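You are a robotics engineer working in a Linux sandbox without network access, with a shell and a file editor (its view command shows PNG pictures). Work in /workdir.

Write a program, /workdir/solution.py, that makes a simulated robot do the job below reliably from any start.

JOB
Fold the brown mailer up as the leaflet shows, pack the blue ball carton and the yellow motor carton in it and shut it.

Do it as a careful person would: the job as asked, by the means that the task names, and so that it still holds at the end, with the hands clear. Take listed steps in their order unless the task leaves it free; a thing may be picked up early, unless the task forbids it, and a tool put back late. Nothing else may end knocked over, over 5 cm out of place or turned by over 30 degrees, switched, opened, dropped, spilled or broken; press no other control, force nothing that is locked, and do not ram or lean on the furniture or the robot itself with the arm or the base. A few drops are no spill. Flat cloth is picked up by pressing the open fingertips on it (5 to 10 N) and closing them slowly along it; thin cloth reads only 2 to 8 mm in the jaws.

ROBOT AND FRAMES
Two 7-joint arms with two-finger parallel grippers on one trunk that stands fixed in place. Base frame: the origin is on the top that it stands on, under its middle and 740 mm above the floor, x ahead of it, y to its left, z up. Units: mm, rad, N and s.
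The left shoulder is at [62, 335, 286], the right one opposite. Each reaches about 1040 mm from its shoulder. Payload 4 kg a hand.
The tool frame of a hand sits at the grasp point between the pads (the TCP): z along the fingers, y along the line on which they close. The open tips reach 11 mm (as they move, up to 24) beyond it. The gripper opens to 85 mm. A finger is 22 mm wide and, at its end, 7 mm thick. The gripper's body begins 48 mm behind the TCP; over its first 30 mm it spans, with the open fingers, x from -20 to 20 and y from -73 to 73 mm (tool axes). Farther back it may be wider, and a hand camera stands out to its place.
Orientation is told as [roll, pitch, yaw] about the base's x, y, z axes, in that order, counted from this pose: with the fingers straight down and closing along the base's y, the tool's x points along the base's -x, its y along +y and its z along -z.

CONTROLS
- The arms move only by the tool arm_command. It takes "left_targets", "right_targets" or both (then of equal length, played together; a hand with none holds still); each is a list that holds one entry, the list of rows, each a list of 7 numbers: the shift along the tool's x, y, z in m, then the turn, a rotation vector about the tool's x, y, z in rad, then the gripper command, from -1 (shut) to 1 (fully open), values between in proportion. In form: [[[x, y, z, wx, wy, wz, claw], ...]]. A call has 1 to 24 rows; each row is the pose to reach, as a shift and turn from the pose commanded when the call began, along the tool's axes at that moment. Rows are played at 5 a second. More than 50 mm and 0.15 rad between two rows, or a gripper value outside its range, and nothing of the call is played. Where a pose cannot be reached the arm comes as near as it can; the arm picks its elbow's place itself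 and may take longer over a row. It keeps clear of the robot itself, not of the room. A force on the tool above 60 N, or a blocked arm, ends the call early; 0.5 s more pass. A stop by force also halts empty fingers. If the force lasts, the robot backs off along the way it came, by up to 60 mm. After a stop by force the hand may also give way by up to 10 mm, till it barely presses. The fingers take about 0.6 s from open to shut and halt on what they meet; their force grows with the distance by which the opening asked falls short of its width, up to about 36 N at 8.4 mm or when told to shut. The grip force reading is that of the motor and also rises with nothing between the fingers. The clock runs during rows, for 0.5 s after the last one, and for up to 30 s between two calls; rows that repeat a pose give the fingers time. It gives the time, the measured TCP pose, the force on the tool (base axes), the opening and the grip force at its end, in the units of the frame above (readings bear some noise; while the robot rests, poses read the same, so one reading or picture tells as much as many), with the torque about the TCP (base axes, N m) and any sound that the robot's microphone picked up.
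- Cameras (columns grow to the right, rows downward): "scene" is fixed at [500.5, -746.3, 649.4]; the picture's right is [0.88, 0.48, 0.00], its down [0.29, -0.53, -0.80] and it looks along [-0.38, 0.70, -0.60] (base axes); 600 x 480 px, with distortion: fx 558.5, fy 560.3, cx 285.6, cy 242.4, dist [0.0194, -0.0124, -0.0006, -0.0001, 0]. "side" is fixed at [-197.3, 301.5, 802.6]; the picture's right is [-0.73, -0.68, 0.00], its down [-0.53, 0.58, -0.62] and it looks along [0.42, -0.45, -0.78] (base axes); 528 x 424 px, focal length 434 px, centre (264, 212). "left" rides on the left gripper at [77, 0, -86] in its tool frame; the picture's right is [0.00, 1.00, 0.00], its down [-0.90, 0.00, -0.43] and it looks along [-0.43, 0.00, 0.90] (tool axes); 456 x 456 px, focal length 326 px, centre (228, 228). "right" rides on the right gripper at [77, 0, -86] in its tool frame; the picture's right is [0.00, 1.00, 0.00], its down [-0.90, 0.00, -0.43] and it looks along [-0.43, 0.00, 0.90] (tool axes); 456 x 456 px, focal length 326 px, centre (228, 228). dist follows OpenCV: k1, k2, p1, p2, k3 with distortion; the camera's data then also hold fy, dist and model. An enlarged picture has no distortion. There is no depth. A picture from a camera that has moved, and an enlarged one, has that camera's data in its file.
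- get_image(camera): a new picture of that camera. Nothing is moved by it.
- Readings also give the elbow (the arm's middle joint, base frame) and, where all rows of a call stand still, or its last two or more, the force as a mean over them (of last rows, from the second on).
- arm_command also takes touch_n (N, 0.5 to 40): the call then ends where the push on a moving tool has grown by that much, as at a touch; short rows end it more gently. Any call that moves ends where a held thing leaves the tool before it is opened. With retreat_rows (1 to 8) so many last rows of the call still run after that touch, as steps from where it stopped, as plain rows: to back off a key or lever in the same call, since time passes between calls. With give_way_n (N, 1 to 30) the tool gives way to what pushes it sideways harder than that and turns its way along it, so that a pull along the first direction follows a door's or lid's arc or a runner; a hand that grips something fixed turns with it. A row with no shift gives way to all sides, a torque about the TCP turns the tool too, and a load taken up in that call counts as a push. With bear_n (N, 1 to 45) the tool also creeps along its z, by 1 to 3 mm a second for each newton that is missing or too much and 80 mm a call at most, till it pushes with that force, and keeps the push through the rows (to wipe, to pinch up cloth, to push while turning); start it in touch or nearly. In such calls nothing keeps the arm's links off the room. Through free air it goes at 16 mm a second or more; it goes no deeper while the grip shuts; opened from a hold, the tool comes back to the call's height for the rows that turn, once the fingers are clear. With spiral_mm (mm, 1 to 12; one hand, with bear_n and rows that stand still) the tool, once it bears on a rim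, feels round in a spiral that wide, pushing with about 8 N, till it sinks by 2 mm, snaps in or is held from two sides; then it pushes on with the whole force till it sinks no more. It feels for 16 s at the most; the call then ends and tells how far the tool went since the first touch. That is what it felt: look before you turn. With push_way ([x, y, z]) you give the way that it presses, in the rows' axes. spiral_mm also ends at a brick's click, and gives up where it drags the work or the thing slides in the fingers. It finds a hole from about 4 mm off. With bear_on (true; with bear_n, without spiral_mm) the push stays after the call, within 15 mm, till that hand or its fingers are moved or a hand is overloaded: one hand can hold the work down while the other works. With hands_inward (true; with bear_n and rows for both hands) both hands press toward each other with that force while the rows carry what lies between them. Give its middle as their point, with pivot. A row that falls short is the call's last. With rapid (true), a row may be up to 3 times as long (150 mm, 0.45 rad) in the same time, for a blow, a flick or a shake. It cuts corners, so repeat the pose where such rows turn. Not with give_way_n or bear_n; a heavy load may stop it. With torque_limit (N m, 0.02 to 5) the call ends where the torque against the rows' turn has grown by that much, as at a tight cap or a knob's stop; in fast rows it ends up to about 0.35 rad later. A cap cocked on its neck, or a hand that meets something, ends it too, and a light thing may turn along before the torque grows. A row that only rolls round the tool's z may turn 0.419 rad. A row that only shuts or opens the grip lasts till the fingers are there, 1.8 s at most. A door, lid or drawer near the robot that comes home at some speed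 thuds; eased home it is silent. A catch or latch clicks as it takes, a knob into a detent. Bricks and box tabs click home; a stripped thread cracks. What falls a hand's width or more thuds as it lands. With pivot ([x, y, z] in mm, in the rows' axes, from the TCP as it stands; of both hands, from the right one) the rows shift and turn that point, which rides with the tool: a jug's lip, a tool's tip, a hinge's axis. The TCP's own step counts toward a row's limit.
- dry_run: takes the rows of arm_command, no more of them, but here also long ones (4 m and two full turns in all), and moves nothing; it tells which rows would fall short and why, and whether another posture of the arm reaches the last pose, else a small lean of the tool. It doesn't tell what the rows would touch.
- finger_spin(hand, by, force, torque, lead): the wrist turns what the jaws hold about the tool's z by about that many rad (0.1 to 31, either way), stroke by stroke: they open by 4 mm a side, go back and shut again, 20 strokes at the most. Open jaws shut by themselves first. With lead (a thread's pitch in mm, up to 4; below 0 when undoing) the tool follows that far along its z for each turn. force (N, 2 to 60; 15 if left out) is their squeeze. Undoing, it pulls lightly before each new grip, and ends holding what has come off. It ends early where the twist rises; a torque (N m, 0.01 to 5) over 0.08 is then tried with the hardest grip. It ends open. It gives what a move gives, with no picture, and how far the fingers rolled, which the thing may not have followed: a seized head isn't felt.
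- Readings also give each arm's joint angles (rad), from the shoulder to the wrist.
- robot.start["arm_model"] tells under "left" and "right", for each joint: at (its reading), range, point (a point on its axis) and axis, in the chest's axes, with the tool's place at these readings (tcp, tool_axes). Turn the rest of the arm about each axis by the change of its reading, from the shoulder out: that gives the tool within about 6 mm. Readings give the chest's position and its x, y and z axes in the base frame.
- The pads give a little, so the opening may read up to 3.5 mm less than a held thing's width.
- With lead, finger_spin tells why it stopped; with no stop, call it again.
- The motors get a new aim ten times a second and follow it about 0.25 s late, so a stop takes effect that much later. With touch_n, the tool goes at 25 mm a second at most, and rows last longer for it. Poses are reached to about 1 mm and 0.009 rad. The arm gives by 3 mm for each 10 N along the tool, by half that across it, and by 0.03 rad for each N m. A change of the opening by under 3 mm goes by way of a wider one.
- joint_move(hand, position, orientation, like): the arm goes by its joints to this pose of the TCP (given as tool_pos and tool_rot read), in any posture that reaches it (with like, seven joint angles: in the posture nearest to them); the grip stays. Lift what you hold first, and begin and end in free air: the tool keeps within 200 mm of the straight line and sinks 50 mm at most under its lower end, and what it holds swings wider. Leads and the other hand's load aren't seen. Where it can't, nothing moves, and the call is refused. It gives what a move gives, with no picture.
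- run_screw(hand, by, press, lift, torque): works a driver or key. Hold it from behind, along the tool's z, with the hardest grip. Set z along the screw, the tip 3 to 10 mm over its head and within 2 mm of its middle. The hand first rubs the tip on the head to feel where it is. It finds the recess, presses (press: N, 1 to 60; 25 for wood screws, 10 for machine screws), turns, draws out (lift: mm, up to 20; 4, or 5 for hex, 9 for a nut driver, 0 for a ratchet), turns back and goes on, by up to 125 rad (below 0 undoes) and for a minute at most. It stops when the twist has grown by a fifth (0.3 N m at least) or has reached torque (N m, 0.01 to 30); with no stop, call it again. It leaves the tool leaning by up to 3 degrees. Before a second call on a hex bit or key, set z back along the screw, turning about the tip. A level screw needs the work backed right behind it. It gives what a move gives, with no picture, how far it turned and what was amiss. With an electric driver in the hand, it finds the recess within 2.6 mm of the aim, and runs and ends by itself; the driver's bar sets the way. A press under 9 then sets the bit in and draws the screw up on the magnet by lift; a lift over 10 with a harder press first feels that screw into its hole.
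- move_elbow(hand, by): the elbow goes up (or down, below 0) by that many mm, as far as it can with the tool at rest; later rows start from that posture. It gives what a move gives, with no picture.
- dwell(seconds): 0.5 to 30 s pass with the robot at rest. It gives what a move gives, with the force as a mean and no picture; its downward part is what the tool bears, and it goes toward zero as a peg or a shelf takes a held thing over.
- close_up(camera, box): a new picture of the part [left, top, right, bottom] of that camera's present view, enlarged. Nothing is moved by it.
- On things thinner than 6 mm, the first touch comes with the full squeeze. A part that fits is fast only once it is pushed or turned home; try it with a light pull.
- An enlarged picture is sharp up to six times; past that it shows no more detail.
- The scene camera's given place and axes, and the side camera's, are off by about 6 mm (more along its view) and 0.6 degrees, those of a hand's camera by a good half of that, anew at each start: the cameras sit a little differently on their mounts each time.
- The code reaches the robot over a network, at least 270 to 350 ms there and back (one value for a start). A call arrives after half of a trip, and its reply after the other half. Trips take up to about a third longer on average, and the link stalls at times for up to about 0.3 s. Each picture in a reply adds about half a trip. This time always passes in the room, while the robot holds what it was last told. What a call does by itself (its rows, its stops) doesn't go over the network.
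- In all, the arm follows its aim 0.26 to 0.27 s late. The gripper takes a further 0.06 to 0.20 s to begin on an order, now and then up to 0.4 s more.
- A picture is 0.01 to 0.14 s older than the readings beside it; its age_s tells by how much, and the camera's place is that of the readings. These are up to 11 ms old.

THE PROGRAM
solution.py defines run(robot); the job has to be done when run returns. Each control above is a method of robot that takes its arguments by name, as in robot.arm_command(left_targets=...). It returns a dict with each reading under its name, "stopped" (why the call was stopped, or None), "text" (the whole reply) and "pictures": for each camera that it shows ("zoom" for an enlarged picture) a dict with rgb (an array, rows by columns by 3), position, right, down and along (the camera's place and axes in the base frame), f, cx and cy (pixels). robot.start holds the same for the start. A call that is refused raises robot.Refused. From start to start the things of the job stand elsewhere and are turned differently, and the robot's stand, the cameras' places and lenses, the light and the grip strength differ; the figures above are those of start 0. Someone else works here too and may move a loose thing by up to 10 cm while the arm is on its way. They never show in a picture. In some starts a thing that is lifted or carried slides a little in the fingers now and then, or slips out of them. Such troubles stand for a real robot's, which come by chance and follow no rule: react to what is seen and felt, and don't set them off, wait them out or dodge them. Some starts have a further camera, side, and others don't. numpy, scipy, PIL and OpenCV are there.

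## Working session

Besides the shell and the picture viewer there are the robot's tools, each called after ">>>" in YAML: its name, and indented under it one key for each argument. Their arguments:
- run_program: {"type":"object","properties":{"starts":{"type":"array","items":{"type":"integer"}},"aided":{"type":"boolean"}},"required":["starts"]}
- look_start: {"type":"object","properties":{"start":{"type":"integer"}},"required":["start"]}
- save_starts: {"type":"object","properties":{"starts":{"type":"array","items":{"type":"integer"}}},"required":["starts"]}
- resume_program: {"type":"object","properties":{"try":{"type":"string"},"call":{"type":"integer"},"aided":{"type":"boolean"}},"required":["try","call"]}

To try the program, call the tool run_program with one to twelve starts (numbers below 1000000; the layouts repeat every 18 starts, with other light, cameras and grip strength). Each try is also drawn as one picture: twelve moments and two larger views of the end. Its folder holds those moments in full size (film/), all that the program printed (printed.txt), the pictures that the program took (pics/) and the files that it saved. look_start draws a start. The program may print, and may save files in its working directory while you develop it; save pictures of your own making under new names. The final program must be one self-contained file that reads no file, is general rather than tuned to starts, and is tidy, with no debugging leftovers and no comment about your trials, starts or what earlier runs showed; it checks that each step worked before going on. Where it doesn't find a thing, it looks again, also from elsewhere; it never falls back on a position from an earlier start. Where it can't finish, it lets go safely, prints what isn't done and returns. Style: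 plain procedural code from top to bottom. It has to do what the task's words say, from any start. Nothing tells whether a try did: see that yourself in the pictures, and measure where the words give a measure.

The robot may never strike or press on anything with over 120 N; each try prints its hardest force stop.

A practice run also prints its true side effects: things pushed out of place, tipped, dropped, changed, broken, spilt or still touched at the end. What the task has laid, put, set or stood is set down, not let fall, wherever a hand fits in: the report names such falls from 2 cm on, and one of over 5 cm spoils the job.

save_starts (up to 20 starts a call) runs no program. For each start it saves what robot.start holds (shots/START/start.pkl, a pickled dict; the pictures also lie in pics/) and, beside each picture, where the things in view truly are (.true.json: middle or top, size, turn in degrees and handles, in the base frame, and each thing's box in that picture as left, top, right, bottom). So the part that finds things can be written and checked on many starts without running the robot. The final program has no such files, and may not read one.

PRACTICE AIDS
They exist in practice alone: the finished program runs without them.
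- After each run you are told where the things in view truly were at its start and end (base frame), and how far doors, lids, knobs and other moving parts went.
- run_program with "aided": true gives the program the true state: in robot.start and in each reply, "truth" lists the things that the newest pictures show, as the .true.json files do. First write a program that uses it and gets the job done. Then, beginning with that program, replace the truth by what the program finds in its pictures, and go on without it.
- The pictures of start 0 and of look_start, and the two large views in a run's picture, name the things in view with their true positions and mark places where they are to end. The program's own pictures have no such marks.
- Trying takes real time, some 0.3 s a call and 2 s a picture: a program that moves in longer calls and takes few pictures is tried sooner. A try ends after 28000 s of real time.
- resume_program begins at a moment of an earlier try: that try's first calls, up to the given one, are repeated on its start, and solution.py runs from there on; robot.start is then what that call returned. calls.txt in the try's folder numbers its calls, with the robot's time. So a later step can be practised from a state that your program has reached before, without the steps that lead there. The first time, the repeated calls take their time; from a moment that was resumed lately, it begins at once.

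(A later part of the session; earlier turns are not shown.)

```bash
cd /workdir; cat src/c_plan.py src/d1_views.py
```

```text
# ---------------------------------------------------------------- choosing where and how to work

def shoulder(hand):
    return vec(60, 330 * SIDE[hand], 286)


def posture(hand, p, R, swivel):
    """Joint angles (rad), elbow and wrist for arrays of poses; swivel swings the elbow outward."""
    g, along = SIDE[hand], R[..., 2]
    wrist = p - HAND_LENGTH * along
    span = length(wrist - shoulder(hand))[..., None]
    line = (wrist - shoulder(hand)) / span
    top = unit(Z - line * line[..., 2:])
    part = np.clip((UPPER_ARM ** 2 - FOREARM ** 2 + span ** 2) / (2 * span), -420, 420)
    out = top * cos(swivel) + g * np.cross(top, line) * sin(swivel)
    elbow = shoulder(hand) + line * part + out * np.sqrt(UPPER_ARM ** 2 - part ** 2)
    upper, fore = unit(elbow - shoulder(hand)), unit(wrist - elbow)
    forward = np.where(dot(upper[..., :2], line[..., :2]) < 0, -1, 1)
    q1 = np.arctan2(upper[..., 1] * forward, upper[..., 0] * forward)
    level, hinge = heading(np.degrees(q1) + 90), unit(np.cross(upper, fore))
    q3 = np.arctan2(-dot(hinge, np.cross(level, upper)), dot(hinge, level))
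    below = np.cross(hinge, fore)
    bend = np.where(dot(along, below) < 0, -1, 1)
    q5 = np.arctan2(dot(along, hinge) * bend, dot(along, below) * bend)
    carried = below - (dot(below, along) / (1.0001 + dot(fore, along)))[..., None] * (fore + along)
    twist = np.arctan2(-dot(R[..., 0], np.cross(along, carried)), -dot(R[..., 0], carried))
    joints = [-g * q1, forward * np.arccos(upper[..., 2]), g * q3, np.arccos(np.clip(dot(upper, fore), -1, 1)),
              g * q5, bend * np.arccos(np.clip(dot(along, fore), -1, 1)), g * (twist - q5)]
    return np.stack(joints, -1), elbow, wrist


LINK_RADII = vec(60, 65, 55, 55, 55, 50, 50, 45, 35, 20)


def arm_points(hand, p, R, elbow, wrist):
    """Middles of the balls, with LINK_RADII, that stand for an arm from its upper part to its fingertips."""
    along = R[..., 2]
    return np.stack([(shoulder(hand) + elbow) / 2, elbow, (2 * elbow + wrist) / 3, (elbow + 2 * wrist) / 3, wrist,
                     p - 230 * along, p - 150 * along, p - 75 * along, p - 100 * along + 70 * R[..., 0],
                     p + 5 * along], -2)


def arm_now(hand):
    p, R, _ = measured(hand)
    return arm_points(hand, p, R, np.array(S.readings[hand + '_elbow'], float), p - HAND_LENGTH * R[..., 2])


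def block_distance(points, place, half):
    """Distance from an upright block that stands at a place, with half its length and width and its height."""
    offset = points - vec(place[0], place[1], 0)
    beyond = np.stack([np.abs(offset @ heading(place[2])), np.abs(offset @ heading(place[2] + 90)),
                       points[..., 2]], -1) - half
    return length(np.maximum(beyond, 0)) + np.minimum(beyond.max(-1), 0)


def edge_distance(points, edges):
    """How far points lie within some of the bench's edges, each given as its outward way and its offset."""
    return np.min([offset - points @ way for way, offset in edges], 0)


def post_distance(points, x, y, radius, height):
    return np.maximum(np.hypot(points[..., 0] - x, points[..., 1] - y) - radius, points[..., 2] - height)


def arm_room(hand, points):
    """The least gap between an arm and the room, the mast and the other arm's foot."""
    gaps = [post_distance(points, 0, 0, 25, 2000), post_distance(points, 0, 0, 65, 90),
            post_distance(points, 60, -330 * SIDE[hand], 70, 360)]
    gaps += [block_distance(points, *block) for block in S.blocks.values()]
    gaps.append(edge_distance(points, S.walls) - vec(-200, 90, 50, 20, 10, 10, 10, 10, 10, 10))
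    own = post_distance(points[..., 5:, :], 60, 330 * SIDE[hand], 60, 350) - LINK_RADII[5:]
    return np.minimum((np.min(gaps, 0) - LINK_RADII).min(-1), own.min(-1))


def arms_gap(a, b):
    """The least gap between two arms behind their hands; a and b are arrays of (..., poses, balls, 3)."""
    a, b = a[..., :, None, :7, None, :], b[..., None, :, None, :7, :]
    return (length(a - b) - LINK_RADII[:7, None] - LINK_RADII[:7]).min((-1, -2, -3, -4))


def ease(hand, p, R, swivels=(0, -20, 20), avoid=None):
    """How far (about in mm) an arm stays from its limits along each of several paths, given as (paths, poses, ...).

    Returns that margin, the swivel that gives it and the arm's balls."""
    best = None
    for swivel in swivels:
        q, elbow, wrist = posture(hand, p, R, swivel)
        span, points = length(wrist - shoulder(hand)), arm_points(hand, p, R, elbow, wrist)
        twist = np.unwrap(q[..., 4] + q[..., 6], axis=-1)
        roll = np.abs(twist - q[..., 4] * np.minimum(1, np.abs(q[..., 5]) / 0.5))
        margin = np.min([span - 246, 730 - span, (2.02 - np.abs(q[..., 5])) * 250, (2.95 - roll) * 100,
                         (3.0 - np.abs(q[..., 0])) * 100, arm_room(hand, points)], 0).min(-1)
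        if avoid is not None:
            margin = np.minimum(margin, arms_gap(points, avoid))
        margin = np.minimum(margin, 45) - 0.2 * abs(swivel)
        if best is None:
            best = margin, np.full(margin.shape, float(swivel)), points
        better = margin > best[0]
        best = (np.where(better, margin, best[0]), np.where(better, swivel, best[1]),
                np.where(better[:, None, None, None], points, best[2]))
    return best


def ease_at(hand, poses, places, **options):
    """The same for a path in the mailer's frame at each of several places."""
    origin, M = frames(places)
    p, R = np.array([pose[0] for pose in poses]), np.array([pose[1] for pose in poses])
    return ease(hand, origin[:, None] + p @ M.transpose(0, 2, 1), M[:, None] @ R, **options)


def ease_of(hand, paths, **options):
    """The same for several paths of one length in the base frame."""
    return ease(hand, np.array([[pose[0] for pose in path] for path in paths]),
                np.array([[pose[1] for pose in path] for path in paths]), **options)


def spots(points, places):
    origin, M = frames(places)
    return origin[..., None, :] + points @ np.swapaxes(M, -1, -2)


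def mailer_room(places):
    """The least gap round the mailer at these places. What lies flat slides under the robot's feet."""
    points = mailer_points(S.folds)
    every = spots(points, places)
    standing = every[..., points[:, 2] > 12, :]
    gaps = [(edge_distance(every, S.walls) - 10).min(-1)]
    gaps += [(block_distance(every, *block) - 5).min(-1) for block in S.blocks.values()]
    if standing.size:
        gaps += [post_distance(standing, *post).min(-1)
                 for post in ((0, 0, 65, 300), (60, 330, 55, 300), (60, -330, 55, 300))]
    return np.min(gaps, 0)


def support(points, places):
    """How far these points of the mailer lie within the bench."""
    return edge_distance(spots(np.array(points, float), places), S.edges).min(-1)


def weight_centre():
    centres, areas = [], []
    for name, (R, t) in panel_frames(S.folds).items():
        outline = np.array(PANELS[name][3], np.float32)
        centres.append(R @ vec(*outline.mean(0), 0) + t)
        areas.append(cv2.contourArea(outline))
    return np.average(centres, 0, areas)


def stations(spacing, turn):
    """Places at which the mailer stands safely as it is folded now."""
    grid = np.stack(np.meshgrid(np.arange(-150, 561, spacing), np.arange(-560, 561, spacing),
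                                np.arange(-180, 180, turn)), -1).reshape(-1, 3).astype(float)
    grid = grid[support([weight_centre(), np.zeros(3)], grid) > 30]
    return grid[mailer_room(grid) > 10]


def effort(places):
    """What it costs to bring the mailer to these places, in the units of a margin."""
    change = length((places - S.place)[..., :2]) / 40 + np.abs(wrap(places[..., 2] - S.place[2])) / 25
    return change + 10 * (change > 0)


def sample(path, count=5):
    """A few poses that stand for a path and for the way down to it."""
    return [above(path[0])] + [path[i] for i in np.unique(np.linspace(0, len(path) - 1, count).round().astype(int))]


def way_of(side=0, on_bench=((0, 0, 0),), **parts):
    """A way to do a step: for each of its parts, the paths to pick from. The holder does those named hold."""
    return SimpleNamespace(side=side, on_bench=on_bench, parts=parts)


def choose(ways, places):
    """Ranks the ways of doing a step together with the hands and the places for it, the best first."""
    plans = []
    for way, worker in product(ways, HANDS):
        hands = {name: OTHER[worker] if name.startswith('hold') else worker for name in way.parts}
        margin = np.minimum(support(way.on_bench, places) + 15, 45)
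        for name, paths in way.parts.items():
            live = margin >= min(-10, margin.max())
            margin[live] = np.minimum(margin[live], np.max(
                [screen(hands[name], sample(path), places[live]) for path in paths.values()], 0))
        for k in np.argsort(effort(places) - np.minimum(margin, 35))[:12]:
            plans.append(detailed(way, hands, places[k], margin[k]))
    return sorted(plans, key=lambda plan: -plan.score)


def detailed(way, hands, place, margin):
    """Picks the path and the elbow's swivel for each part of a way at one place."""
    plan = SimpleNamespace(way=way, side=way.side, place=place, hand=hands, key={}, path={}, swivel={}, balls={})
    for name in sorted(way.parts, key=lambda name: name.startswith('hold')):
        others = [balls[1:] for part, balls in plan.balls.items() if hands[part] != hands[name]]
        options = []
        for key, path in way.parts[name].items():
            (room,), (swivel,), (balls,) = ease_at(hands[name], sample(path, 9), [place])
            room = min([room] + [arms_gap(balls[1:], other) + 15 for other in others])
            options.append((min(room, 30) + 10 * ((hands[name], key) == (S.holder, S.grip)), room, key, swivel, balls))
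        _, room, plan.key[name], plan.swivel[name], plan.balls[name] = max(options, key=lambda option: option[0])
        plan.path[name] = way.parts[name][plan.key[name]]
        margin = min(margin, room)
    plan.margin, plan.score = margin, min(margin, 35) - effort(place)
    return plan


def screen(hand, poses, places):
    """The margin of a path at many places, worked out in full only where the wrist is within reach."""
    span = length(spots(np.array([p - HAND_LENGTH * R[:, 2] for p, R, _ in poses]), places) - shoulder(hand))
    margin = np.minimum(span - 246, 730 - span).min(-1)
    near = margin > -10
    if near.any():
        margin[near] = ease_at(hand, poses, places[near])[0]
    return margin


def route(hand, grip, goal):
    """The margin, the places and the swivel of the best way to slide the mailer to goal by this grip."""
    best = -np.inf, None, 0.0
    for vias in (None, stations(70, 30)):
        options = []
        for extra in (0, -360, 360):
            end = vec(goal[0], goal[1], S.place[2] + wrap(goal[2] - S.place[2]) + extra)
            if abs(end[2] - S.place[2]) < 290:
                middle = (S.place + end) / 2
                for via in [middle] if vias is None else vias:
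                    via = vec(via[0], via[1], middle[2] + wrap(via[2] - middle[2]))
                    options.append(np.vstack([np.linspace(S.place, via, 8), np.linspace(via, end, 8)[1:]]))
        options = np.array(options)
        cost = length(np.diff(options, axis=1) * vec(1, 1, 2)).sum(-1) / 60
        keep = np.argsort(cost)[:400]
        options, cost = options[keep], cost[keep]
        origin, M = frames(options)
        margin, swivel, _ = ease(hand, origin + M @ grip[0], M @ grip[1])
        room = np.minimum(mailer_room(options), support([(0, -20, 0)], options))
        margin = np.minimum(margin, (room[:, 1:] + np.maximum(0, 10 - room[:, :1])).min(-1) + 5)
        i = np.argmax(np.minimum(margin, 25) - cost)
        if margin[i] > best[0]:
            best = margin[i], options[i], swivel[i]
        if best[0] > 15:
            break
    return best


def park(hand, avoid):
    """Takes an idle hand to where it is clear of the other arm's balls in avoid."""
    if S.aim[hand][0][2] > CLEAR - 30 and arms_gap(arm_now(hand)[None], avoid) > 70:
        return
    poses = []
    for turn in range(-30, 91, 15):
        way = heading(SIDE[hand] * turn)
        for radius, height, tilt in ((300, 340, 0), (420, 340, 0), (480, 480, 35), (480, 800, 80)):
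            p = shoulder(hand) * vec(1, 1, 0) + way * radius + Z * height
            poses.append((p, lean(tilt, -way, way + Z), S.aim[hand][2]))
    margin, swivel, balls = ease_of(hand, [[pose] for pose in poses])
    margin = np.minimum(margin, np.minimum(arms_gap(balls, avoid) - 40, 40))
    i = np.argmax(margin - np.array([length(pose[0] - S.aim[hand][0]) for pose in poses]) / 40)
    travel(hand, poses[i], swivel[i])



# ---------------------------------------------------------------- cameras

EYE = vec(77, 0, -86)                   # a hand's camera in the tool frame
EYE_AXES = np.column_stack([V, vec(-0.902, 0, -0.431), vec(-0.431, 0, 0.902)])
FIXTURES = np.array([(0, 0, z, 24) for z in range(80, 1100, 30)] + [(0, 0, 25, 55), (35, 0, 65, 45), (-45, 0, 65, 45)]
                    + [(60, 330 * s, z, 58) for s in (1, -1) for z in range(20, 340, 40)], float)


def arm_balls(points):
    """Middles and radii of balls that cover an arm without gaps."""
    chain = np.column_stack([points, LINK_RADII + 4])
    chain = np.vstack([2 * chain[0] - chain[1], chain])
    return np.vstack([np.linspace(chain[i], chain[i + 1], 4) for i in range(8)] + [np.linspace(chain[8], chain[10], 4), chain[9]])


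def view_of(name, picture):
    """A picture with its camera's data and the balls that hide things from it."""
    hidden_by = [arm_balls(arm_now(hand))[:20 if hand == name else None] for hand in HANDS]
    return SimpleNamespace(
        name=name, rgb=picture['rgb'], eye=np.array(picture['position'], float),
        R=np.column_stack([picture['right'], picture['down'], picture['along']]),
        focal=vec(picture['f'], picture.get('fy', picture['f'])), centre=vec(picture['cx'], picture['cy']),
        dist=np.array(picture.get('dist', np.zeros(5)), float), balls=np.vstack([FIXTURES] + hidden_by),
        limit=vec(picture['rgb'].shape[1], 300 if name in HANDS else picture['rgb'].shape[0]))


def take_view(name):
    return view_of(name, call('get_image', camera=name)['pictures'][name])


def hidden(eye, points, balls):
    """Which points lie behind one of the balls."""
    rays, to_balls = points - eye, balls[:, :3] - eye
    along = np.clip(unit(rays) @ to_balls.T, 0, length(rays)[:, None])
    return (dot(to_balls, to_balls) - 2 * along * (unit(rays) @ to_balls.T) + along ** 2 < balls[:, 3] ** 2).any(-1)


def share_seen(hand, pose, points):
    """The share of these points that a hand's camera would see from a pose."""
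    eye = pose[0] + pose[1] @ EYE
    x, y, z = ((points - eye) @ pose[1] @ EYE_AXES).T
    framed = (np.abs(x) < 0.66 * z) & (y > -0.66 * z) & (y < 0.2 * z)
    return np.mean(framed & ~hidden(eye, points, np.vstack([FIXTURES, arm_balls(arm_now(OTHER[hand]))])))


def viewpoints(hand, target, distances, height):
    """Poses all round a target from which the hand's camera has it in the clear part of its picture."""
    poses = []
    for distance, turn, top in product(distances, range(0, 360, 20), (1, -1)):
        way = heading(turn)
        R = lean(np.degrees(np.arctan2(distance, height)) - 12 * top, way, top * way)
        poses.append((target + way * distance + Z * height - R @ EYE, R, S.aim[hand][2]))
    return poses


def go_to_view(hand, poses, worth):
    """Takes a hand to the pose that is worth the most among those it can reach. Returns whether there was one."""
    margin, swivel, _ = ease_of(hand, [[pose] for pose in poses])
    other = arm_now(OTHER[hand])
    scores = []
    for pose, room, turn in zip(poses, margin, swivel):
        own = arm_points(hand, *pose[:2], *posture(hand, *pose[:2], turn)[1:])
        gap = (length(own[:, None] - other) - LINK_RADII[:, None] - LINK_RADII).min()
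        way = length(pose[0] - S.aim[hand][0]) / 2000 + (3 - np.trace(pose[1].T @ S.aim[hand][1])) / 40
        scores.append(worth(pose) - way if min(room - 10, gap - 40) > 0 else -np.inf)
    rise(hand)
    for i in np.argsort(scores)[:-4:-1]:
        if scores[i] > -np.inf:
            try:
                swing_to(hand, poses[i], swivel[i])
                return True
            except Failed:
                continue
    return False


def tour_blank(hand):
    """Three pictures of the flat blank from different sides."""
    views, points = [], spots(mailer_points(S.folds), S.place)
    for _ in range(3):
        def worth(pose):
            sameness = max([(pose[1] @ EYE_AXES)[:, 0] @ view.R[:, 0] for view in views], default=0)
            return share_seen(hand, pose, points) - 0.5 * max(sameness, -0.5)
        if go_to_view(hand, viewpoints(hand, points.mean(0), (60, 160, 260), 440), worth):
            views.append(take_view(hand))
    return views


def tour_bench(hand):
    """Pictures of the bench all round the blank, taken from above the blank."""
    views, middle = [], S.place * vec(1, 1, 0)
    for turn in (-20, 35, 90, 145, 200):
        way, across = heading(S.place[2] + turn), heading(S.place[2] + turn + 90)
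        points = np.array([middle + far * (way + side * across) for far in (300, 450, 600, 750) for side in (-0.4, 0, 0.4)])
        poses = [pose for pose in viewpoints(hand, middle + 480 * way, (350, 480, 620), 480)
                 if length((pose[0] - middle)[:2]) < 320]
        if go_to_view(hand, poses, lambda pose: share_seen(hand, pose, points)):
            views.append(take_view(hand))
    return views
```

```bash
cd /workdir; cat src/e_hold.py src/f_steps.py
```

```text
# ---------------------------------------------------------------- holding and placing the mailer

def front_grip(u, tilt, camera):
    """A pinch on the front wall; tilt leans the wrist towards +u, and camera is the side that the camera faces."""
    return tips(vec(u, -54, 27), lean(tilt, U, camera * U))


GRIPS = {(u * s, tilt * s, camera): front_grip(u * s, tilt * s, camera)
         for u, tilt in ((58, 10), (48, 24), (30, 0)) for s in (1, -1) for camera in (1, -1)}


def grips_opposite(s):
    return {key: [grip] for key, grip in GRIPS.items() if key[0] * s < -40}


def tilted(grip, roll, pitch=0.0):
    """The grip with the mailer's side at +u raised by roll and its lid raised by pitch."""
    T, foot = rot(V, -roll) @ rot(U, pitch), vec(-93 * np.sign(roll), -54, 0)
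    return foot + T @ (grip[0] - foot) + Z, T @ grip[1], grip[2]


def apart(a, b):
    return length((a - b)[:2]) + 2 * abs(wrap(a[2] - b[2]))


def approach(hand, pose, swivel, balls):
    """Brings a hand down to a pose in the mailer's frame. A mailer that nobody holds is looked at first."""
    if S.holder is None:
        park(OTHER[hand], balls)
    rise(hand)
    swing_to(hand, above(placed(pose)), swivel)
    if S.holder is None:
        expected = S.place
        look()
        if apart(expected, S.place) > 40:
            raise Failed('the mailer has been moved')
    work(hand, [above(pose), pose])
    S.aim[hand] = measured(hand)


def enter(plan, part):
    """Brings the hand for a part of the plan to the start of its path, and returns that hand and that path."""
    approach(plan.hand[part], plan.path[part][0], plan.swivel[part], plan.balls[part])
    return plan.hand[part], plan.path[part]


def pinch(hand, grip, depth, opening):
    """Lowers the open fingers over an upright panel and shuts them on it."""
    if work(hand, [opened(grip, opening)], step=depth / 8, touch_n=12):
        raise Failed('the fingers came down on the card')
    S.holder = hand
    work(hand, [opened(grip, 18), grip, grip, grip])
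    check_pinch(hand)


def check_pinch(hand):
    if not 0.8 < width(hand) < 7:
        raise Failed('the card is not between the fingers')


def take_hold(hand, key, swivel, balls):
    if (hand, key) != (S.holder, S.grip):
        let_go()
        approach(hand, opened(shifted(GRIPS[key], 50 * Z), 34), swivel, balls)
        pinch(hand, GRIPS[key], 50, 34)
        S.grip = key


def hold_front(plan):
    take_hold(plan.hand['hold'], plan.key['hold'], plan.swivel['hold'], plan.balls['hold'])
    return plan.hand['hold'], GRIPS[plan.key['hold']]


def let_go(opening=30.0):
    hand, S.holder, S.grip = S.holder, None, None
    if hand:
        if S.aim[hand][2] < opening and width(hand) > 0.8:
            set_grip(hand, opening)
        glide(hand, [shifted(S.aim[hand], 50 * Z)], step=20)
        rise(hand)


def pressing(u, v, R, opening=0.0):
    """The pose with the lowest corner of the fingertips a little above a spot of the flat card."""
    down = R.T @ -Z
    corner = vec(11 * np.clip(down[0] * 50, -1, 1), (opening / 2 + 3.3) * np.clip(down[1] * 50, -1, 1), -3)
    return tips(vec(u, v, 13), R, opening, corner + 3 * unit(down * vec(0, 1, 1)))


def bear_down(hand, pose, force):
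    """A hand that stands at a pressing pose presses the card on the bench and keeps pressing."""
    if not work(hand, [shifted(pose, -16 * Z)], step=2, touch_n=2):
        raise Failed('the holding hand met nothing')
    S.holder = hand
    glide(hand, [S.aim[hand]] * 3, bear_n=force, bear_on=True, push_way=(S.aim[hand][1].T @ -Z).tolist())


def slide(goal, wish):
    """Slides the mailer to goal by its front wall, if possible in the wished grip. Returns whether a way was found."""
    ends = np.array([S.place, goal])
    options = {(hand, key): min(ease_at(hand, [above(grip), grip], ends)[0].min(), 25)
               + 10 * ((hand, key) == wish) + 10 * ((hand, key) == (S.holder, S.grip))
               for hand in HANDS for key, grip in GRIPS.items()}
    for hand, key in sorted(options, key=options.get, reverse=True)[:8]:
        margin, places, swivel = route(hand, GRIPS[key], goal)
        if margin > 5:
            break
    else:
        return False
    balls = ease_at(hand, [GRIPS[key]], places, swivels=(swivel,))[2][:, 0]
    if S.holder == hand:
        park(OTHER[hand], balls)
    take_hold(hand, key, swivel, balls)
    places = places + np.linspace(1, 0, len(places))[:, None] * wrap(S.place - places[0])
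    for part in np.array_split(places[1:], 1 + int(apart(places[0], places[-1]) / 200)):
        glide(hand, [placed(shifted(GRIPS[key], Z), place) for place in part], step=25)
        S.place = part[-1]
        check_pinch(hand)
        raise_elbow(hand)
    work(hand, [GRIPS[key]])
    look()
    return True


def arrange(ways):
    """Picks a way to do a step, and first slides the mailer if there is a better place for it."""
    plan = choose(ways, np.array([S.place]))[0]
    if plan.margin < 20 and S.folds.get('front', 0) > 60:
        for other in choose(ways, stations(30, 15))[:10]:
            if other.score <= plan.score:
                break
            if slide(other.place, (other.hand.get('hold'), other.key.get('hold'))):
                plan = other
                break
    if plan.margin < -15:
        raise Failed('the arms cannot reach the mailer as this step needs')
    return plan


# ---------------------------------------------------------------- the walls

def lifting(u, deg, overlap):
    """Upright shut fingers with their narrow side against the edge of the front wall as it rises."""
    radius = 60.5 - overlap
    return tips(vec(u, -54 - radius * cos(deg), radius * sin(deg) - 0.5), lean(0, -V, -V), 0.0, CORNER)


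def ploughing(u, f, deg, radius, tilt=38.0, turn=0.0):
    """Leaning shut fingers under the front wall (f = -1) or the back wall (f = 1) as it is folded by deg."""
    way = f * cos(turn) * V + sin(turn) * U
    return tips(swung(vec(u, 54 * f, CARD / 2), f * V, deg, radius), lean(tilt, way, way), 0.0, CORNER)


def front_path(u, tilt, turn):
    rising = [lifting(u, *at) for at in ((0, 8), (5, 8), (12, 8), (22, 8), (30, 7), (45, 6), (60, 5), (70, 4))]
    return ([shifted(lifting(u, 0, -9.5), 9 * Z), lifting(u, 0, -4.5)] + rising + [lifting(u, 70, -12), lifting(u, 15, -25)]
            + [ploughing(u, -1, deg, radius, tilt, turn) for deg, radius in [(12, 80)] + [(d, 50) for d in range(18, 147, 8)]])


def raise_front():
    """Lifts the front wall by its edge, then folds it well past upright so that it stays up."""
    holds = {(turn, camera): [pressing(0, 30, lean(25, heading(90 + turn), camera * V), 80)]
             for turn in (0, 35, -35) for camera in (1, -1)}
    paths = {(u, turn): front_path(u, 35, turn) for u, turn in ((30, 0), (-30, 0), (30, 30), (-30, -30))}
    plan = arrange([way_of(on_bench=[(0, -105, 0)], hold=holds, work=paths)])
    holder, path = enter(plan, 'hold')
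    bear_down(holder, path[0], 35)
    hand, path = enter(plan, 'work')
    work(hand, path[1:10], step=2.5)
    work(hand, path[10:14], step=10)
    work(hand, path[14:], step=8)
    wait(4)
    work(hand, path[:20:-1] + [shifted(path[20], -30 * V)], step=12)
    rise(hand)
    let_go()
    confirm({'front': 85})


def back_path(turn):
    R = ploughing(0, 1, 0, 0, turn=turn)[1]
    spiral = ((20, 15, 198), (20, 30, 195), (20, 45, 192), (0, 60, 188), (0, 80, 175), (-20, 95, 150), (-20, 98, 120),
              (-20, 98, 80), (-20, 100, 50), (-20, 115, 50), (-20, 130, 50), (-20, 140, 50), (-20, 146, 50))
    return lambda s: ([tips(vec(35 * s, v, z), R, 0.0, CORNER) for v, z in ((305, 30), (254, 16))]
                      + [ploughing(u * s, 1, deg, radius, turn=turn) for u, deg, radius in spiral])


def raise_back():
    """Tips the blank so that a finger gets under the lid, then folds the back wall well past upright."""
    plan = arrange([way_of(
        s, [(-150 * s, -10, 0), (0, 54, 0)],
        work={turn: back_path(turn * s)(s) for turn in (0, 25)},
        hold={key: [grip, tilted(grip, 25 * s, 14)] for key, grip in GRIPS.items() if abs(key[0]) < 50},
        hold_side={(turn, camera): [pressing(-150 * s, -10, lean(30, -s * cos(turn) * U - sin(turn) * V, camera * V))]
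                   for turn in (0, 30) for camera in (1, -1)}) for s in (1, -1)])
    holder, grip = hold_front(plan)
    work(holder, [tilted(grip, 0, 14), tilted(grip, 25 * plan.side, 14)], step=10)
    check_pinch(holder)
    hand, path = enter(plan, 'work')
    work(hand, path[1:2], step=15)
    work(holder, [tilted(grip, 0, 14), tilted(grip, 0, 5)], step=10, turn=0.08)
    let_go()
    S.folds['back'] = 5
    S.holder = hand
    approach(holder, plan.path['hold_side'][0], plan.swivel['hold_side'], None)
    bear_down(holder, plan.path['hold_side'][0], 25)
    work(hand, path[2:], step=12)
    wait(6)
    work(hand, path[:9:-1] + [shifted(path[10], 90 * V)], step=12)
    rise(hand)
    let_go()
    confirm({'back': 84})


def sweeping(s, f, crease, radius, gain, deg):
    """Leaning shut fingers on the outer face of an ear or wing with an upright crease, as it is folded by deg."""
    turn = -5 + min(deg, 150) * gain
    way = s * cos(turn) * U - f * sin(turn) * V
    R, face = lean(38, way, way), s * sin(deg) * U + f * cos(deg) * V
    point = crease + radius * (s * cos(deg) * U - f * sin(deg) * V) + face * (CARD / 2 + 6.3 * abs(face @ R[:, 1]))
    return tips(point, R, 0.0, CORNER)


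def sweep_path(s, f, crease, radius, gain, most):
    arc = [sweeping(s, f, crease, radius, gain, deg) for deg in np.linspace(0, most, 13)]
    behind = shifted(arc[0], 22 * f * V)
    return [shifted(behind, 60 * s * U), behind] + arc


def sweep(hand, path, s, seconds):
    """Folds an ear or wing far past square, so that it springs back to square, and leaves it."""
    work(hand, path[:2], step=25)
    work(hand, path[2:], step=9)
    wait(seconds)
    work(hand, [path[12], path[10], path[8], shifted(path[8], 70 * s * U)], step=20)


def ear_paths(s):
    return (sweep_path(s, 1, vec(90.2 * s, 54, 28), 33, 0.28, 165),
            sweep_path(s, -1, vec(90.2 * s, -54, 28), 33, 0.16, 150))


def fold_ears():
    """Folds in the two ears of one side."""
    sides = [s for s in (1, -1) if not (folded(('back ear', s)) and folded(('front ear', s)))]
    plan = arrange([way_of(s, work={0: sum(ear_paths(s), [])}, hold=grips_opposite(s)) for s in sides])
    hold_front(plan)
    hand, _ = enter(plan, 'work')
    for path in ear_paths(plan.side):
        sweep(hand, path, plan.side, 2)
    rise(hand)
    confirm({('back ear', plan.side): 86, ('front ear', plan.side): 82})


def nudge_path(u, turn):
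    arc = [ploughing(u, 1, deg, 50, turn=turn) for deg in (70, 95, 80)]
    away = shifted(arc[0], 30 * V)
    return [away] + arc + [away]


def side_pose(s, point, opening, tilt, finger):
    """A hand at a side wall; point is the outer face of its inner finger (-1) or the pad of its outer finger (1)."""
    R = lean(tilt, s * U, -V)
    outward = np.sign(R[:, 1] @ (s * U))
    return tips(point, R, opening, outward * finger * (opening / 2 + 6.3 * (finger < 0)) * V)


def side_paths(s):
    """The paths that get under a side wall, raise it, and roll its inner part over the ears."""
    crease = vec(93 * s, -8, CARD / 2)
    under = [side_pose(s, vec(238 * s, -8, 25), 0, 25, -1), side_pose(s, vec(203 * s, -8, 12), 0, 38, -1)]
    rising = [side_pose(s, swung(crease, s * U, deg, radius), opening, 38, -1) for deg, radius, opening in
              ((25, 106, 0), (50, 104, 0), (70, 100, 0), (70, 100, 28), (70, 100, 55), (85, 98, 55))]
    rolling = [side_pose(s, vec(u * s, -8, z), opening, tilt, 1) for u, z, opening, tilt in
               ((115, 52, 55, 38), (97, 42, 55, 38), (96, 36, 48, 20), (95, 32, 38, 0), (95, 20, 36, 0),
                (95, 13, 30, 0), (95, 12, 20, 0))]
    return under, rising, rolling


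def lock_side(hand, s, height):
    """Squeezes the rolled wall, drags its tabs down to their slots and presses them home."""
    grip = side_pose(s, vec(94.5 * s, -8, height), 9, 0, 1)
    work(hand, [opened(grip, 20), opened(grip, 12), opened(grip, 6), opened(grip, 0), opened(grip, 0)], step=3)
    work(hand, [opened(grip, 7)] * 3 + [opened(shifted(grip, max(5 - height, -12) * Z), 7)], step=2)
    work(hand, [opened(grip, 7), opened(grip, 40)], step=4)
    top = tips(vec(88 * s, -8, 57), grip[1])
    work(hand, [opened(shifted(top, 25 * Z), 40), shifted(top, 25 * Z), shifted(top, 25 * Z), shifted(top, 14 * Z)], step=20)
    work(hand, [top, top], step=3)
    work(hand, [shifted(top, 25 * Z)], step=10)


def roll_side():
    """Raises one side wall and rolls it over the ears until its tabs click into their slots."""
    sides = [s for s in (1, -1) if s not in S.locked]
    ways = []
    for s in sides:
        holds = {key: path + [tilted(path[0], 12 * s)] for key, path in grips_opposite(s).items()}
        ways.append(way_of(s, [(0, 0, 0), (-93 * s, -20, 0)], work={0: sum(side_paths(s), [])}, hold=holds))
        if not S.locked:
            ways[-1].parts['nudge'] = {turn: nudge_path(30 * s, turn * s) for turn in (0, 30, 55)}
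    plan = arrange(ways)
    s, clicks = plan.side, S.clicks
    holder, grip = hold_front(plan)
    if not S.locked:
        hand, path = enter(plan, 'nudge')
        work(hand, path[1:3], step=6)
        work(hand, path[3:4], step=2)
        work(hand, path[4:], step=20)
    under, rising, rolling = side_paths(s)
    hand, _ = enter(plan, 'work')
    work(holder, [tilted(grip, 12 * s)], step=10, turn=0.08)
    check_pinch(holder)
    work(hand, under[1:], step=15)
    work(holder, [grip], step=10, turn=0.08)
    work(hand, rising, step=11)
    work(hand, rolling[:4], step=6, turn=0.07)
    work(hand, rolling[4:], step=3)
    lock_side(hand, s, 12)
    rise(hand)
    if S.clicks == clicks:
        look()
        raise Failed('the tabs of a side wall did not click home')
    S.locked.append(s)
    confirm({('outer', s): 90, ('top', s): 85, ('inner', s): 95})


# ---------------------------------------------------------------- the lid

LID_HINGE = vec(0, 57.5, 62)
FLAP_HINGE = vec(0, 62, 166.3)


def wing_path(s):
    return sweep_path(s, 1, vec(82.5 * s, 61, 122), 36, 0.35, 172)


def lid_grip(u, height, tilt, camera):
    return tips(vec(u, FLAP_HINGE[1], height), lean(tilt, U, camera * U))


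def over_lid(grip):
    """The open hand above the upright lid, which leans back a little."""
    return opened(shifted(grip, (250 - grip[0][2]) * Z + 10 * V), 64)


def pinch_lid(plan, part):
    hand, (_, grip, *_) = enter(plan, part)
    if work(hand, [opened(shifted(grip, 10 * V), 64)], step=8, touch_n=12):
        raise Failed('the fingers came down on the flap')
    work(hand, [opened(shifted(grip, 10 * V), 30), opened(grip, 15), grip, grip, grip], step=4)
    check_pinch(hand)
    return hand


def fold_wing():
    """One hand holds the lid by its top while the other folds a wing."""
    ways = []
    for s in (s for s in (1, -1) if not folded(('wing', s))):
        grips = {(tilt, camera): lid_grip(0, 152, -s * tilt, camera) for tilt in (0, 12) for camera in (1, -1)}
        ways.append(way_of(s, work={0: wing_path(s)}, hold_lid={key: [over_lid(grip), grip] for key, grip in grips.items()}))
    plan = arrange(ways)
    let_go()
    S.holder = pinch_lid(plan, 'hold_lid')
    hand, path = enter(plan, 'work')
    sweep(hand, path, plan.side, 5)
    rise(hand)
    let_go(50)
    confirm({('wing', plan.side): 95})


def bending(camera, deg):
    """The pinch on the flap with the flap bent forward by deg."""
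    (p, R, _), T = lid_grip(0, 175, 0, camera), rot(U, deg)
    return FLAP_HINGE + T @ (p - FLAP_HINGE), T @ R, 0.0


def on_lid(deg, along):
    """A point of the lid once it has come down by deg from upright, and the way that its outer face looks."""
    return LID_HINGE + along * (cos(deg) * Z - sin(deg) * V), cos(deg) * V + sin(deg) * Z


def touching(point, face, finger, opening, tilt, camera):
    """An open hand whose front (-1) or rear (1) fingertip touches the card at point."""
    R = lean(tilt, -V, camera * U)
    return tips(point + (CARD / 2 + 3.15) * face, R, opening, vec(0, finger * np.sign(R[1, 1]) * (opening / 2 + 3.15), -3.15))


def tuck_path(camera):
    """The front finger leads the flap's edge in behind the front wall; then the rear finger takes the lid down."""
    path = []
    for lid, flap, along, opening, tilt in (
            (-6, 15, 45, 30, 15), (-2, 42, 45, 30, 15), (14, 46, 44, 35, 15), (30, 50, 42, 45, 15), (42, 60, 39, 45, 22),
            (47, 75, 37, 45, 30), (48, 95, 35, 45, 32), (49, 114, 34, 45, 32), (57, 114, 34, 45, 31), (64, 114, 34, 45, 30)):
        point, face = on_lid(lid + flap, along)
        path.append(touching(point - LID_HINGE + on_lid(lid, 104.3)[0], face, -1, opening, tilt, camera))
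    return path + [touching(*on_lid(lid, along), 1, opening, tilt, camera) for lid, along, opening, tilt in
                   ((68, 63, 45, 20), (71, 62, 70, 10), (80, 62, 72, 8), (90, 62, 72, 8), (94, 62, 72, 8))]


def shut_lid():
    """With one finger behind the mailer, the other hand bends the flap, tucks it in and presses the lid down."""
    backs = {turn: ploughing(0, 1, 84, 34, 45, turn) for turn in (0, 30, -30)}
    plan = arrange([way_of(
        bend={camera: [over_lid(bending(camera, 0))] + [bending(camera, deg) for deg in range(0, 71, 10)] for camera in (1, -1)},
        tuck={camera: tuck_path(camera) for camera in (1, -1)},
        hold_back={turn: [shifted(pose, 45 * V), pose] for turn, pose in backs.items()})])
    let_go()
    holder, path = enter(plan, 'hold_back')
    S.holder = holder
    work(holder, [shifted(path[1], 8 * V)], step=15)
    work(holder, path[1:], step=3)
    hand, path = pinch_lid(plan, 'bend'), plan.path['bend']
    work(hand, path[2:], step=10, turn=0.09)
    wait(5)
    work(hand, [path[7], path[6], path[5], opened(path[5], 30)], step=10, turn=0.09)
    work(hand, [opened(shifted(path[5], -70 * path[5][1][:, 2]), 30)], step=15)
    hand, path = enter(plan, 'tuck')
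    for pose in path[1:]:
        work(hand, [pose], step=6, turn=0.07)
    wait(5)
    work(hand, [shifted(path[-1], 60 * Z)], step=8)
    rise(hand)
    work(holder, plan.path['hold_back'][:1], step=15)
    let_go()
    confirm({'lid': 95, 'flap': 90})
```

```bash
cd /workdir; cat dev/aid.py dev/truthlook.py dev/x1.py dev/x2.py dev/fake.py dev/t3.py dev/vl.py dev/util.py dev/lg.sh
```

```text
# ================================================================ development overlay
import pickle, time, sys, traceback
np.set_printoptions(suppress=True, precision=1, linewidth=220)
_log = open('log.txt', 'w'); _T = {}; _N = [0, time.time(), 0]; _call = call
def log(*a): print(*a, file=_log, flush=True)
_NAMES = {'front wall': 'front', 'back wall': 'back', 'lid': 'lid', 'tuck flap': 'flap'}
for _w, _s in (('right', 1), ('left', -1)):
    for _a, _b in (('front ear',) * 2, ('back ear',) * 2, ('outer wall', 'outer'), ('wall top', 'top'), ('inner wall', 'inner'), ('lid wing', 'wing')):
        _NAMES[f'{_w} {_a}'] = (_b, _s)
def _note(r):
    for t in r.get('truth') or []: _T[t['name'].replace('brown mailer ', '')] = t
def _short(k): return k if isinstance(k, str) else '+-'[k[1] < 0] + ''.join(w[0] for w in k[0].split())
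def true_folds(): return {k: _T[n]['now'] for n, k in _NAMES.items() if n in _T}
def true_place():
    t = _T.get('brown mailer'); return None if t is None else vec(*t['centre'][:2], t['yaw'])
def state():
    if 'brown mailer' not in _T: return ''
    t = _T['brown mailer']
    return ' '.join(f'{_short(k)}={a:.0f}' for k, a in true_folds().items() if abs(a) >= 2) + f' @{t["centre"][0]:.0f},{t["centre"][1]:.0f},{t["yaw"]:.0f}' + (f' tilt{t["tilt"]}' if t['tilt'] else '')
def call(control, **kw):
    try: r = _call(control, **kw)
    except S.robot.Refused as e:
        _N[0] += 1; log(f'#{_N[0]} REFUSED {control} {kw.get("hand")} {str(e)[:300]}'); raise
    _N[0] += 1; _note(r)
    h = kw.get('hand') or ('left' if 'left_targets' in kw else 'right' if 'right_targets' in kw else None)
    who = [f.name for f in traceback.extract_stack()[-7:-1] if f.name not in ('glide', 'work', '<module>', 'run')]
    line = f'#{_N[0]} {time.time()-_N[1]:.0f}/{S.readings["time_s"]:.0f} {control[:5]} {">".join(who[-3:])}'
    if h and hasattr(S, 'place'):
        p, R, _ = unplaced(measured(h)); M = frames(S.place)[1]
        line += f' {h[0]} tip{(p + R[:, 2] * tip_length(width(h))).round().astype(int)} F{M.T @ S.readings[h + "_contact_force"]} w{width(h)} q{np.array(S.readings[h + "_joint angles"])}'
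    extra = [l[:260] for l in r['text'].split('\n') if l and not l.startswith(('left_', 'right_', 'time_s', 'chest', 'left joints', 'right joints', 'stopped in'))]
    if control not in ('get_image', 'close_up'): log(line, state(), (r.get('stopped') or '')[:90], extra or '')
    return r
def keep(tag, views, **more):
    _N[2] += 1
    views = [{**vars(v), 'rgb': cv2.imencode('.png', v.rgb)[1]} for v in views]
    views = [{k: x for k, x in v.items() if k in ('name', 'rgb', 'eye', 'R', 'focal', 'centre', 'dist', 'balls', 'limit')} for v in views]
    pickle.dump(dict(tag=tag, views=views, truth=dict(_T), true_folds=true_folds(), true_place=true_place(), n=_N[0],
                     readings={k: v for k, v in S.readings.items() if k not in ('pictures', 'truth', 'text')},
                     S={k: v for k, v in vars(S).items() if k not in ('robot', 'readings', 'views', 'room')}, **more), open(f'look{_N[2]:03}.pkl', 'wb'))
_choose = choose
def choose(ways, places):
    t = time.time(); plans = _choose(ways, places); p = plans[0]
    log(f'  choose {len(places)} {time.time()-t:.1f}s', p.place, 'side', p.side, f'margin {p.margin:.0f}', p.hand, p.key, {k: float(v) for k, v in p.swivel.items()})
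    return plans
def begin(robot):
    S.robot, S.readings, S.clicks, S.holder, S.grip, S.locked = robot, dict(robot.start), 0, None, None, []
    S.aim = {h: (0, 0, 0.0) for h in HANDS}
    S.aim = {h: opened(measured(h), 0.0 if width(h) < 4 else min(85.0, width(h))) for h in HANDS}
    _note(robot.start)
def report(tag): print(f'#{_N[0]} t={S.readings["time_s"]:.0f} rt={time.time()-_N[1]:.0f}', tag, state()); log('==', tag)
def look(unsure=()):
    pics = {c: call('get_image', camera=c)['pictures'][c] for c in ('left', 'right', 'scene')}
    keep(traceback.extract_stack()[-2].name, pics, unsure=unsure)
    S.place = true_place(); S.folds = {**getattr(S, 'folds', {}), **true_folds()}
def folded(name): return S.folds.get(name, 0) > 60
def confirm(expected):
    S.folds.update(expected); look(list(expected))
    if not all(folded(n) for n in expected): raise Failed(f'not folded {list(expected)}')
def room8():
    S.walls = [(V, 430), (-U, 500)]; S.edges = S.walls + [(U, 360), (-V, 830)]
    S.blocks = {'leaflet': (vec(-190, -250, 85), vec(210, 97, 265)), 'tray': (vec(45, 150, 72), vec(65, 85, 25))}
def run(robot):
    begin(robot); room8(); S.place = vec(292, -86, -150); S.folds = {}
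    look(); S.locked = [1, -1]; report('start')
    for step in (shut_lid,):
        step(); report(step.__name__)
    wait(10); look(); report('end')
def run(robot):
    begin(robot); S.place = true_place(); S.folds = {}; S.walls = [(U, 3000)]; S.blocks = {}
    views = [view_of(n, p) for n, p in robot.start['pictures'].items()]
    first = min(HANDS, key=lambda h: length(S.aim[h][0][:2] - S.place[:2])); home = S.aim[first]
    near = tour_blank(first); far = tour_bench(first)
    swing_to(first, above(home), 0)
    near2 = tour_blank(OTHER[first])
    keep('survey', views + near + far + near2, counts=(len(views), len(near), len(far), len(near2)))
    print(first, len(near), len(far), len(near2), S.readings['time_s'], round(time.time() - _N[1]), time.strftime('%H:%M:%S'))
"""A kinematic stand-in for the robot, to catch coding errors offline."""
import pickle, numpy as np
from scipy.spatial.transform import Rotation
class Fake:
    class Refused(Exception): pass
    def __init__(s, n, G):
        s.start = pickle.load(open(f'/workdir/shots/{n}/start.pkl', 'rb')); s.G = G; s.r = dict(s.start); s.t = 0
        import util; s.start['truth'] = list(util.truth(n).values()); s.cmd = {}
    def pose(s, h): return np.array(s.r[h + '_tool_pos'], float), Rotation.from_euler('xyz', s.r[h + '_tool_rot']).as_matrix() @ s.G['DOWN']
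    def put(s, h, p, R):
        s.r[h + '_tool_pos'] = list(p); s.r[h + '_tool_rot'] = list(Rotation.from_matrix(R @ s.G['DOWN']).as_euler('xyz'))
        q, e, _ = s.G['posture'](h, np.array(p), R, 0.0); s.r[h + '_elbow'] = list(e); s.r[h + '_joint angles'] = list(q)
    def out(s, dt, stopped=None):
        s.t += dt; s.r.update(time_s=s.t, text='', stopped=stopped); s.r.pop('truth', None); return dict(s.r)
    def joint_move(s, hand, position, orientation, like):
        s.put(hand, position, Rotation.from_euler('xyz', orientation).as_matrix() @ s.G['DOWN']); return s.out(3)
    def arm_command(s, **kw):
        for h in ('left', 'right'):
            if h + '_targets' in kw:
                rows = kw[h + '_targets'][0]; r = np.array(rows[-1]); p, R = s.pose(h)
                s.put(h, p + R @ r[:3] * 1000, R @ Rotation.from_rotvec(r[3:6]).as_matrix()); s.r[h + '_grip_width'] = max(2.8, (r[6] + 1) * 42.5)
        return s.out(len(rows) / 5 + 1.2, 'touch' if kw.get('touch_n') == 2 else None)
    def dwell(s, seconds): return s.out(seconds)
    def move_elbow(s, **kw): return s.out(2)
    def get_image(s, camera):
        p = dict(s.start['pictures'][camera])
        if camera in ('left', 'right'):
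            q, R = s.pose(camera); C = R @ s.G['EYE_AXES']; p.update(position=q + R @ s.G['EYE'], right=C[:, 0], down=C[:, 1], along=C[:, 2])
        return {**s.out(.5), 'pictures': {camera: p}}
import sys,time,os; sys.path.insert(0,'/workdir/dev')
import fake
os.chdir('/tmp'); exec(open('/workdir/solution.py').read())
for n in map(int,sys.argv[1:]):
    _T.clear(); _N[1]=time.time(); print(n,end=' '); run(fake.Fake(n,globals()))
import pickle, cv2, numpy as np, glob, os, sys
from types import SimpleNamespace
def load_look(f):
    d = pickle.load(open(f, 'rb')); d['views'] = [SimpleNamespace(**{**v, 'rgb': cv2.imdecode(v['rgb'], 1)}) for v in d['views']]; return d
def sheet(ims, k=300, n=5, out='/tmp/a.png'):
    cells = []
    for im in ims:
        if im.ndim == 2: im = cv2.cvtColor(im, cv2.COLOR_GRAY2RGB)
        s = k / max(im.shape[:2]); im = cv2.resize(im, None, fx=s, fy=s, interpolation=cv2.INTER_AREA); c = np.zeros((k, k, 3), np.uint8); c[:im.shape[0], :im.shape[1]] = im[:k, :k]; cells.append(c)
    while len(cells) % n: cells.append(cells[0] * 0)
    cv2.imwrite(out, np.vstack([np.hstack(cells[i:i + n]) for i in range(0, len(cells), n)])[:, :, ::-1])
def source():
    return ''.join(open(f).read() for f in sorted(glob.glob('/workdir/src/*.py')))
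import pickle, json, glob, numpy as np, cv2
def project(p, P):
    d=np.asarray(P,float)-p['position']
    z=d@np.asarray(p['along']); x=d@np.asarray(p['right'])/z; y=d@np.asarray(p['down'])/z
    if 'dist' in p:
        k1,k2,p1,p2,k3=p['dist']; r2=np.minimum(x*x+y*y,1.5); g=1+k1*r2+k2*r2*r2+k3*r2**3
        x,y=x*g+2*p1*x*y+p2*(r2+2*x*x), y*g+p1*(r2+2*y*y)+2*p2*x*y
    u=p['f']*x+p['cx']; v=p.get('fy',p['f'])*y+p['cy']
    u=np.where(z>1,u,-1e4)
    return u,v
def ortho(p,x0,x1,y0,y1,res,z=0):
    X,Y=np.meshgrid(np.arange(x1,x0,-res),np.arange(y1,y0,-res),indexing='ij')
    u,v=project(p,np.dstack([X,Y,np.full(X.shape,z)]))
    return cv2.remap(p['rgb'],u.astype('f4')-.5,v.astype('f4')-.5,cv2.INTER_LINEAR)
def load(s): return pickle.load(open(f'/workdir/shots/{s}/start.pkl','rb'))
def truth(s):
    T={}
    for f in glob.glob(f'/workdir/shots/{s}/pics/*.true.json'):
        for t in json.load(open(f))['things']: T[t['name']]=t
    return T
def loadpic(f):
    p=json.load(open(f[:-4]+'.json')); p={k:(np.array(v) if isinstance(v,list) else v) for k,v in p.items()}
    p['rgb']=cv2.imread(f)[:,:,::-1].copy(); return p
#!/bin/sh
# lg.sh RUN FROM TO : compact log
awk -v a=$2 -v b=$3 '/^#/{n=substr($1,2)+0} n>=a&&n<=b' /workdir/runs/$1*/log.txt | sed -E 's/ q\[[^]]*\]//; s/ [+-](fe|be|o|t|i)=[0-9]+//g; s/arm_c //; s/ +/ /g; s/\[ /[/g' | cut -c1-${4:-190}
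```

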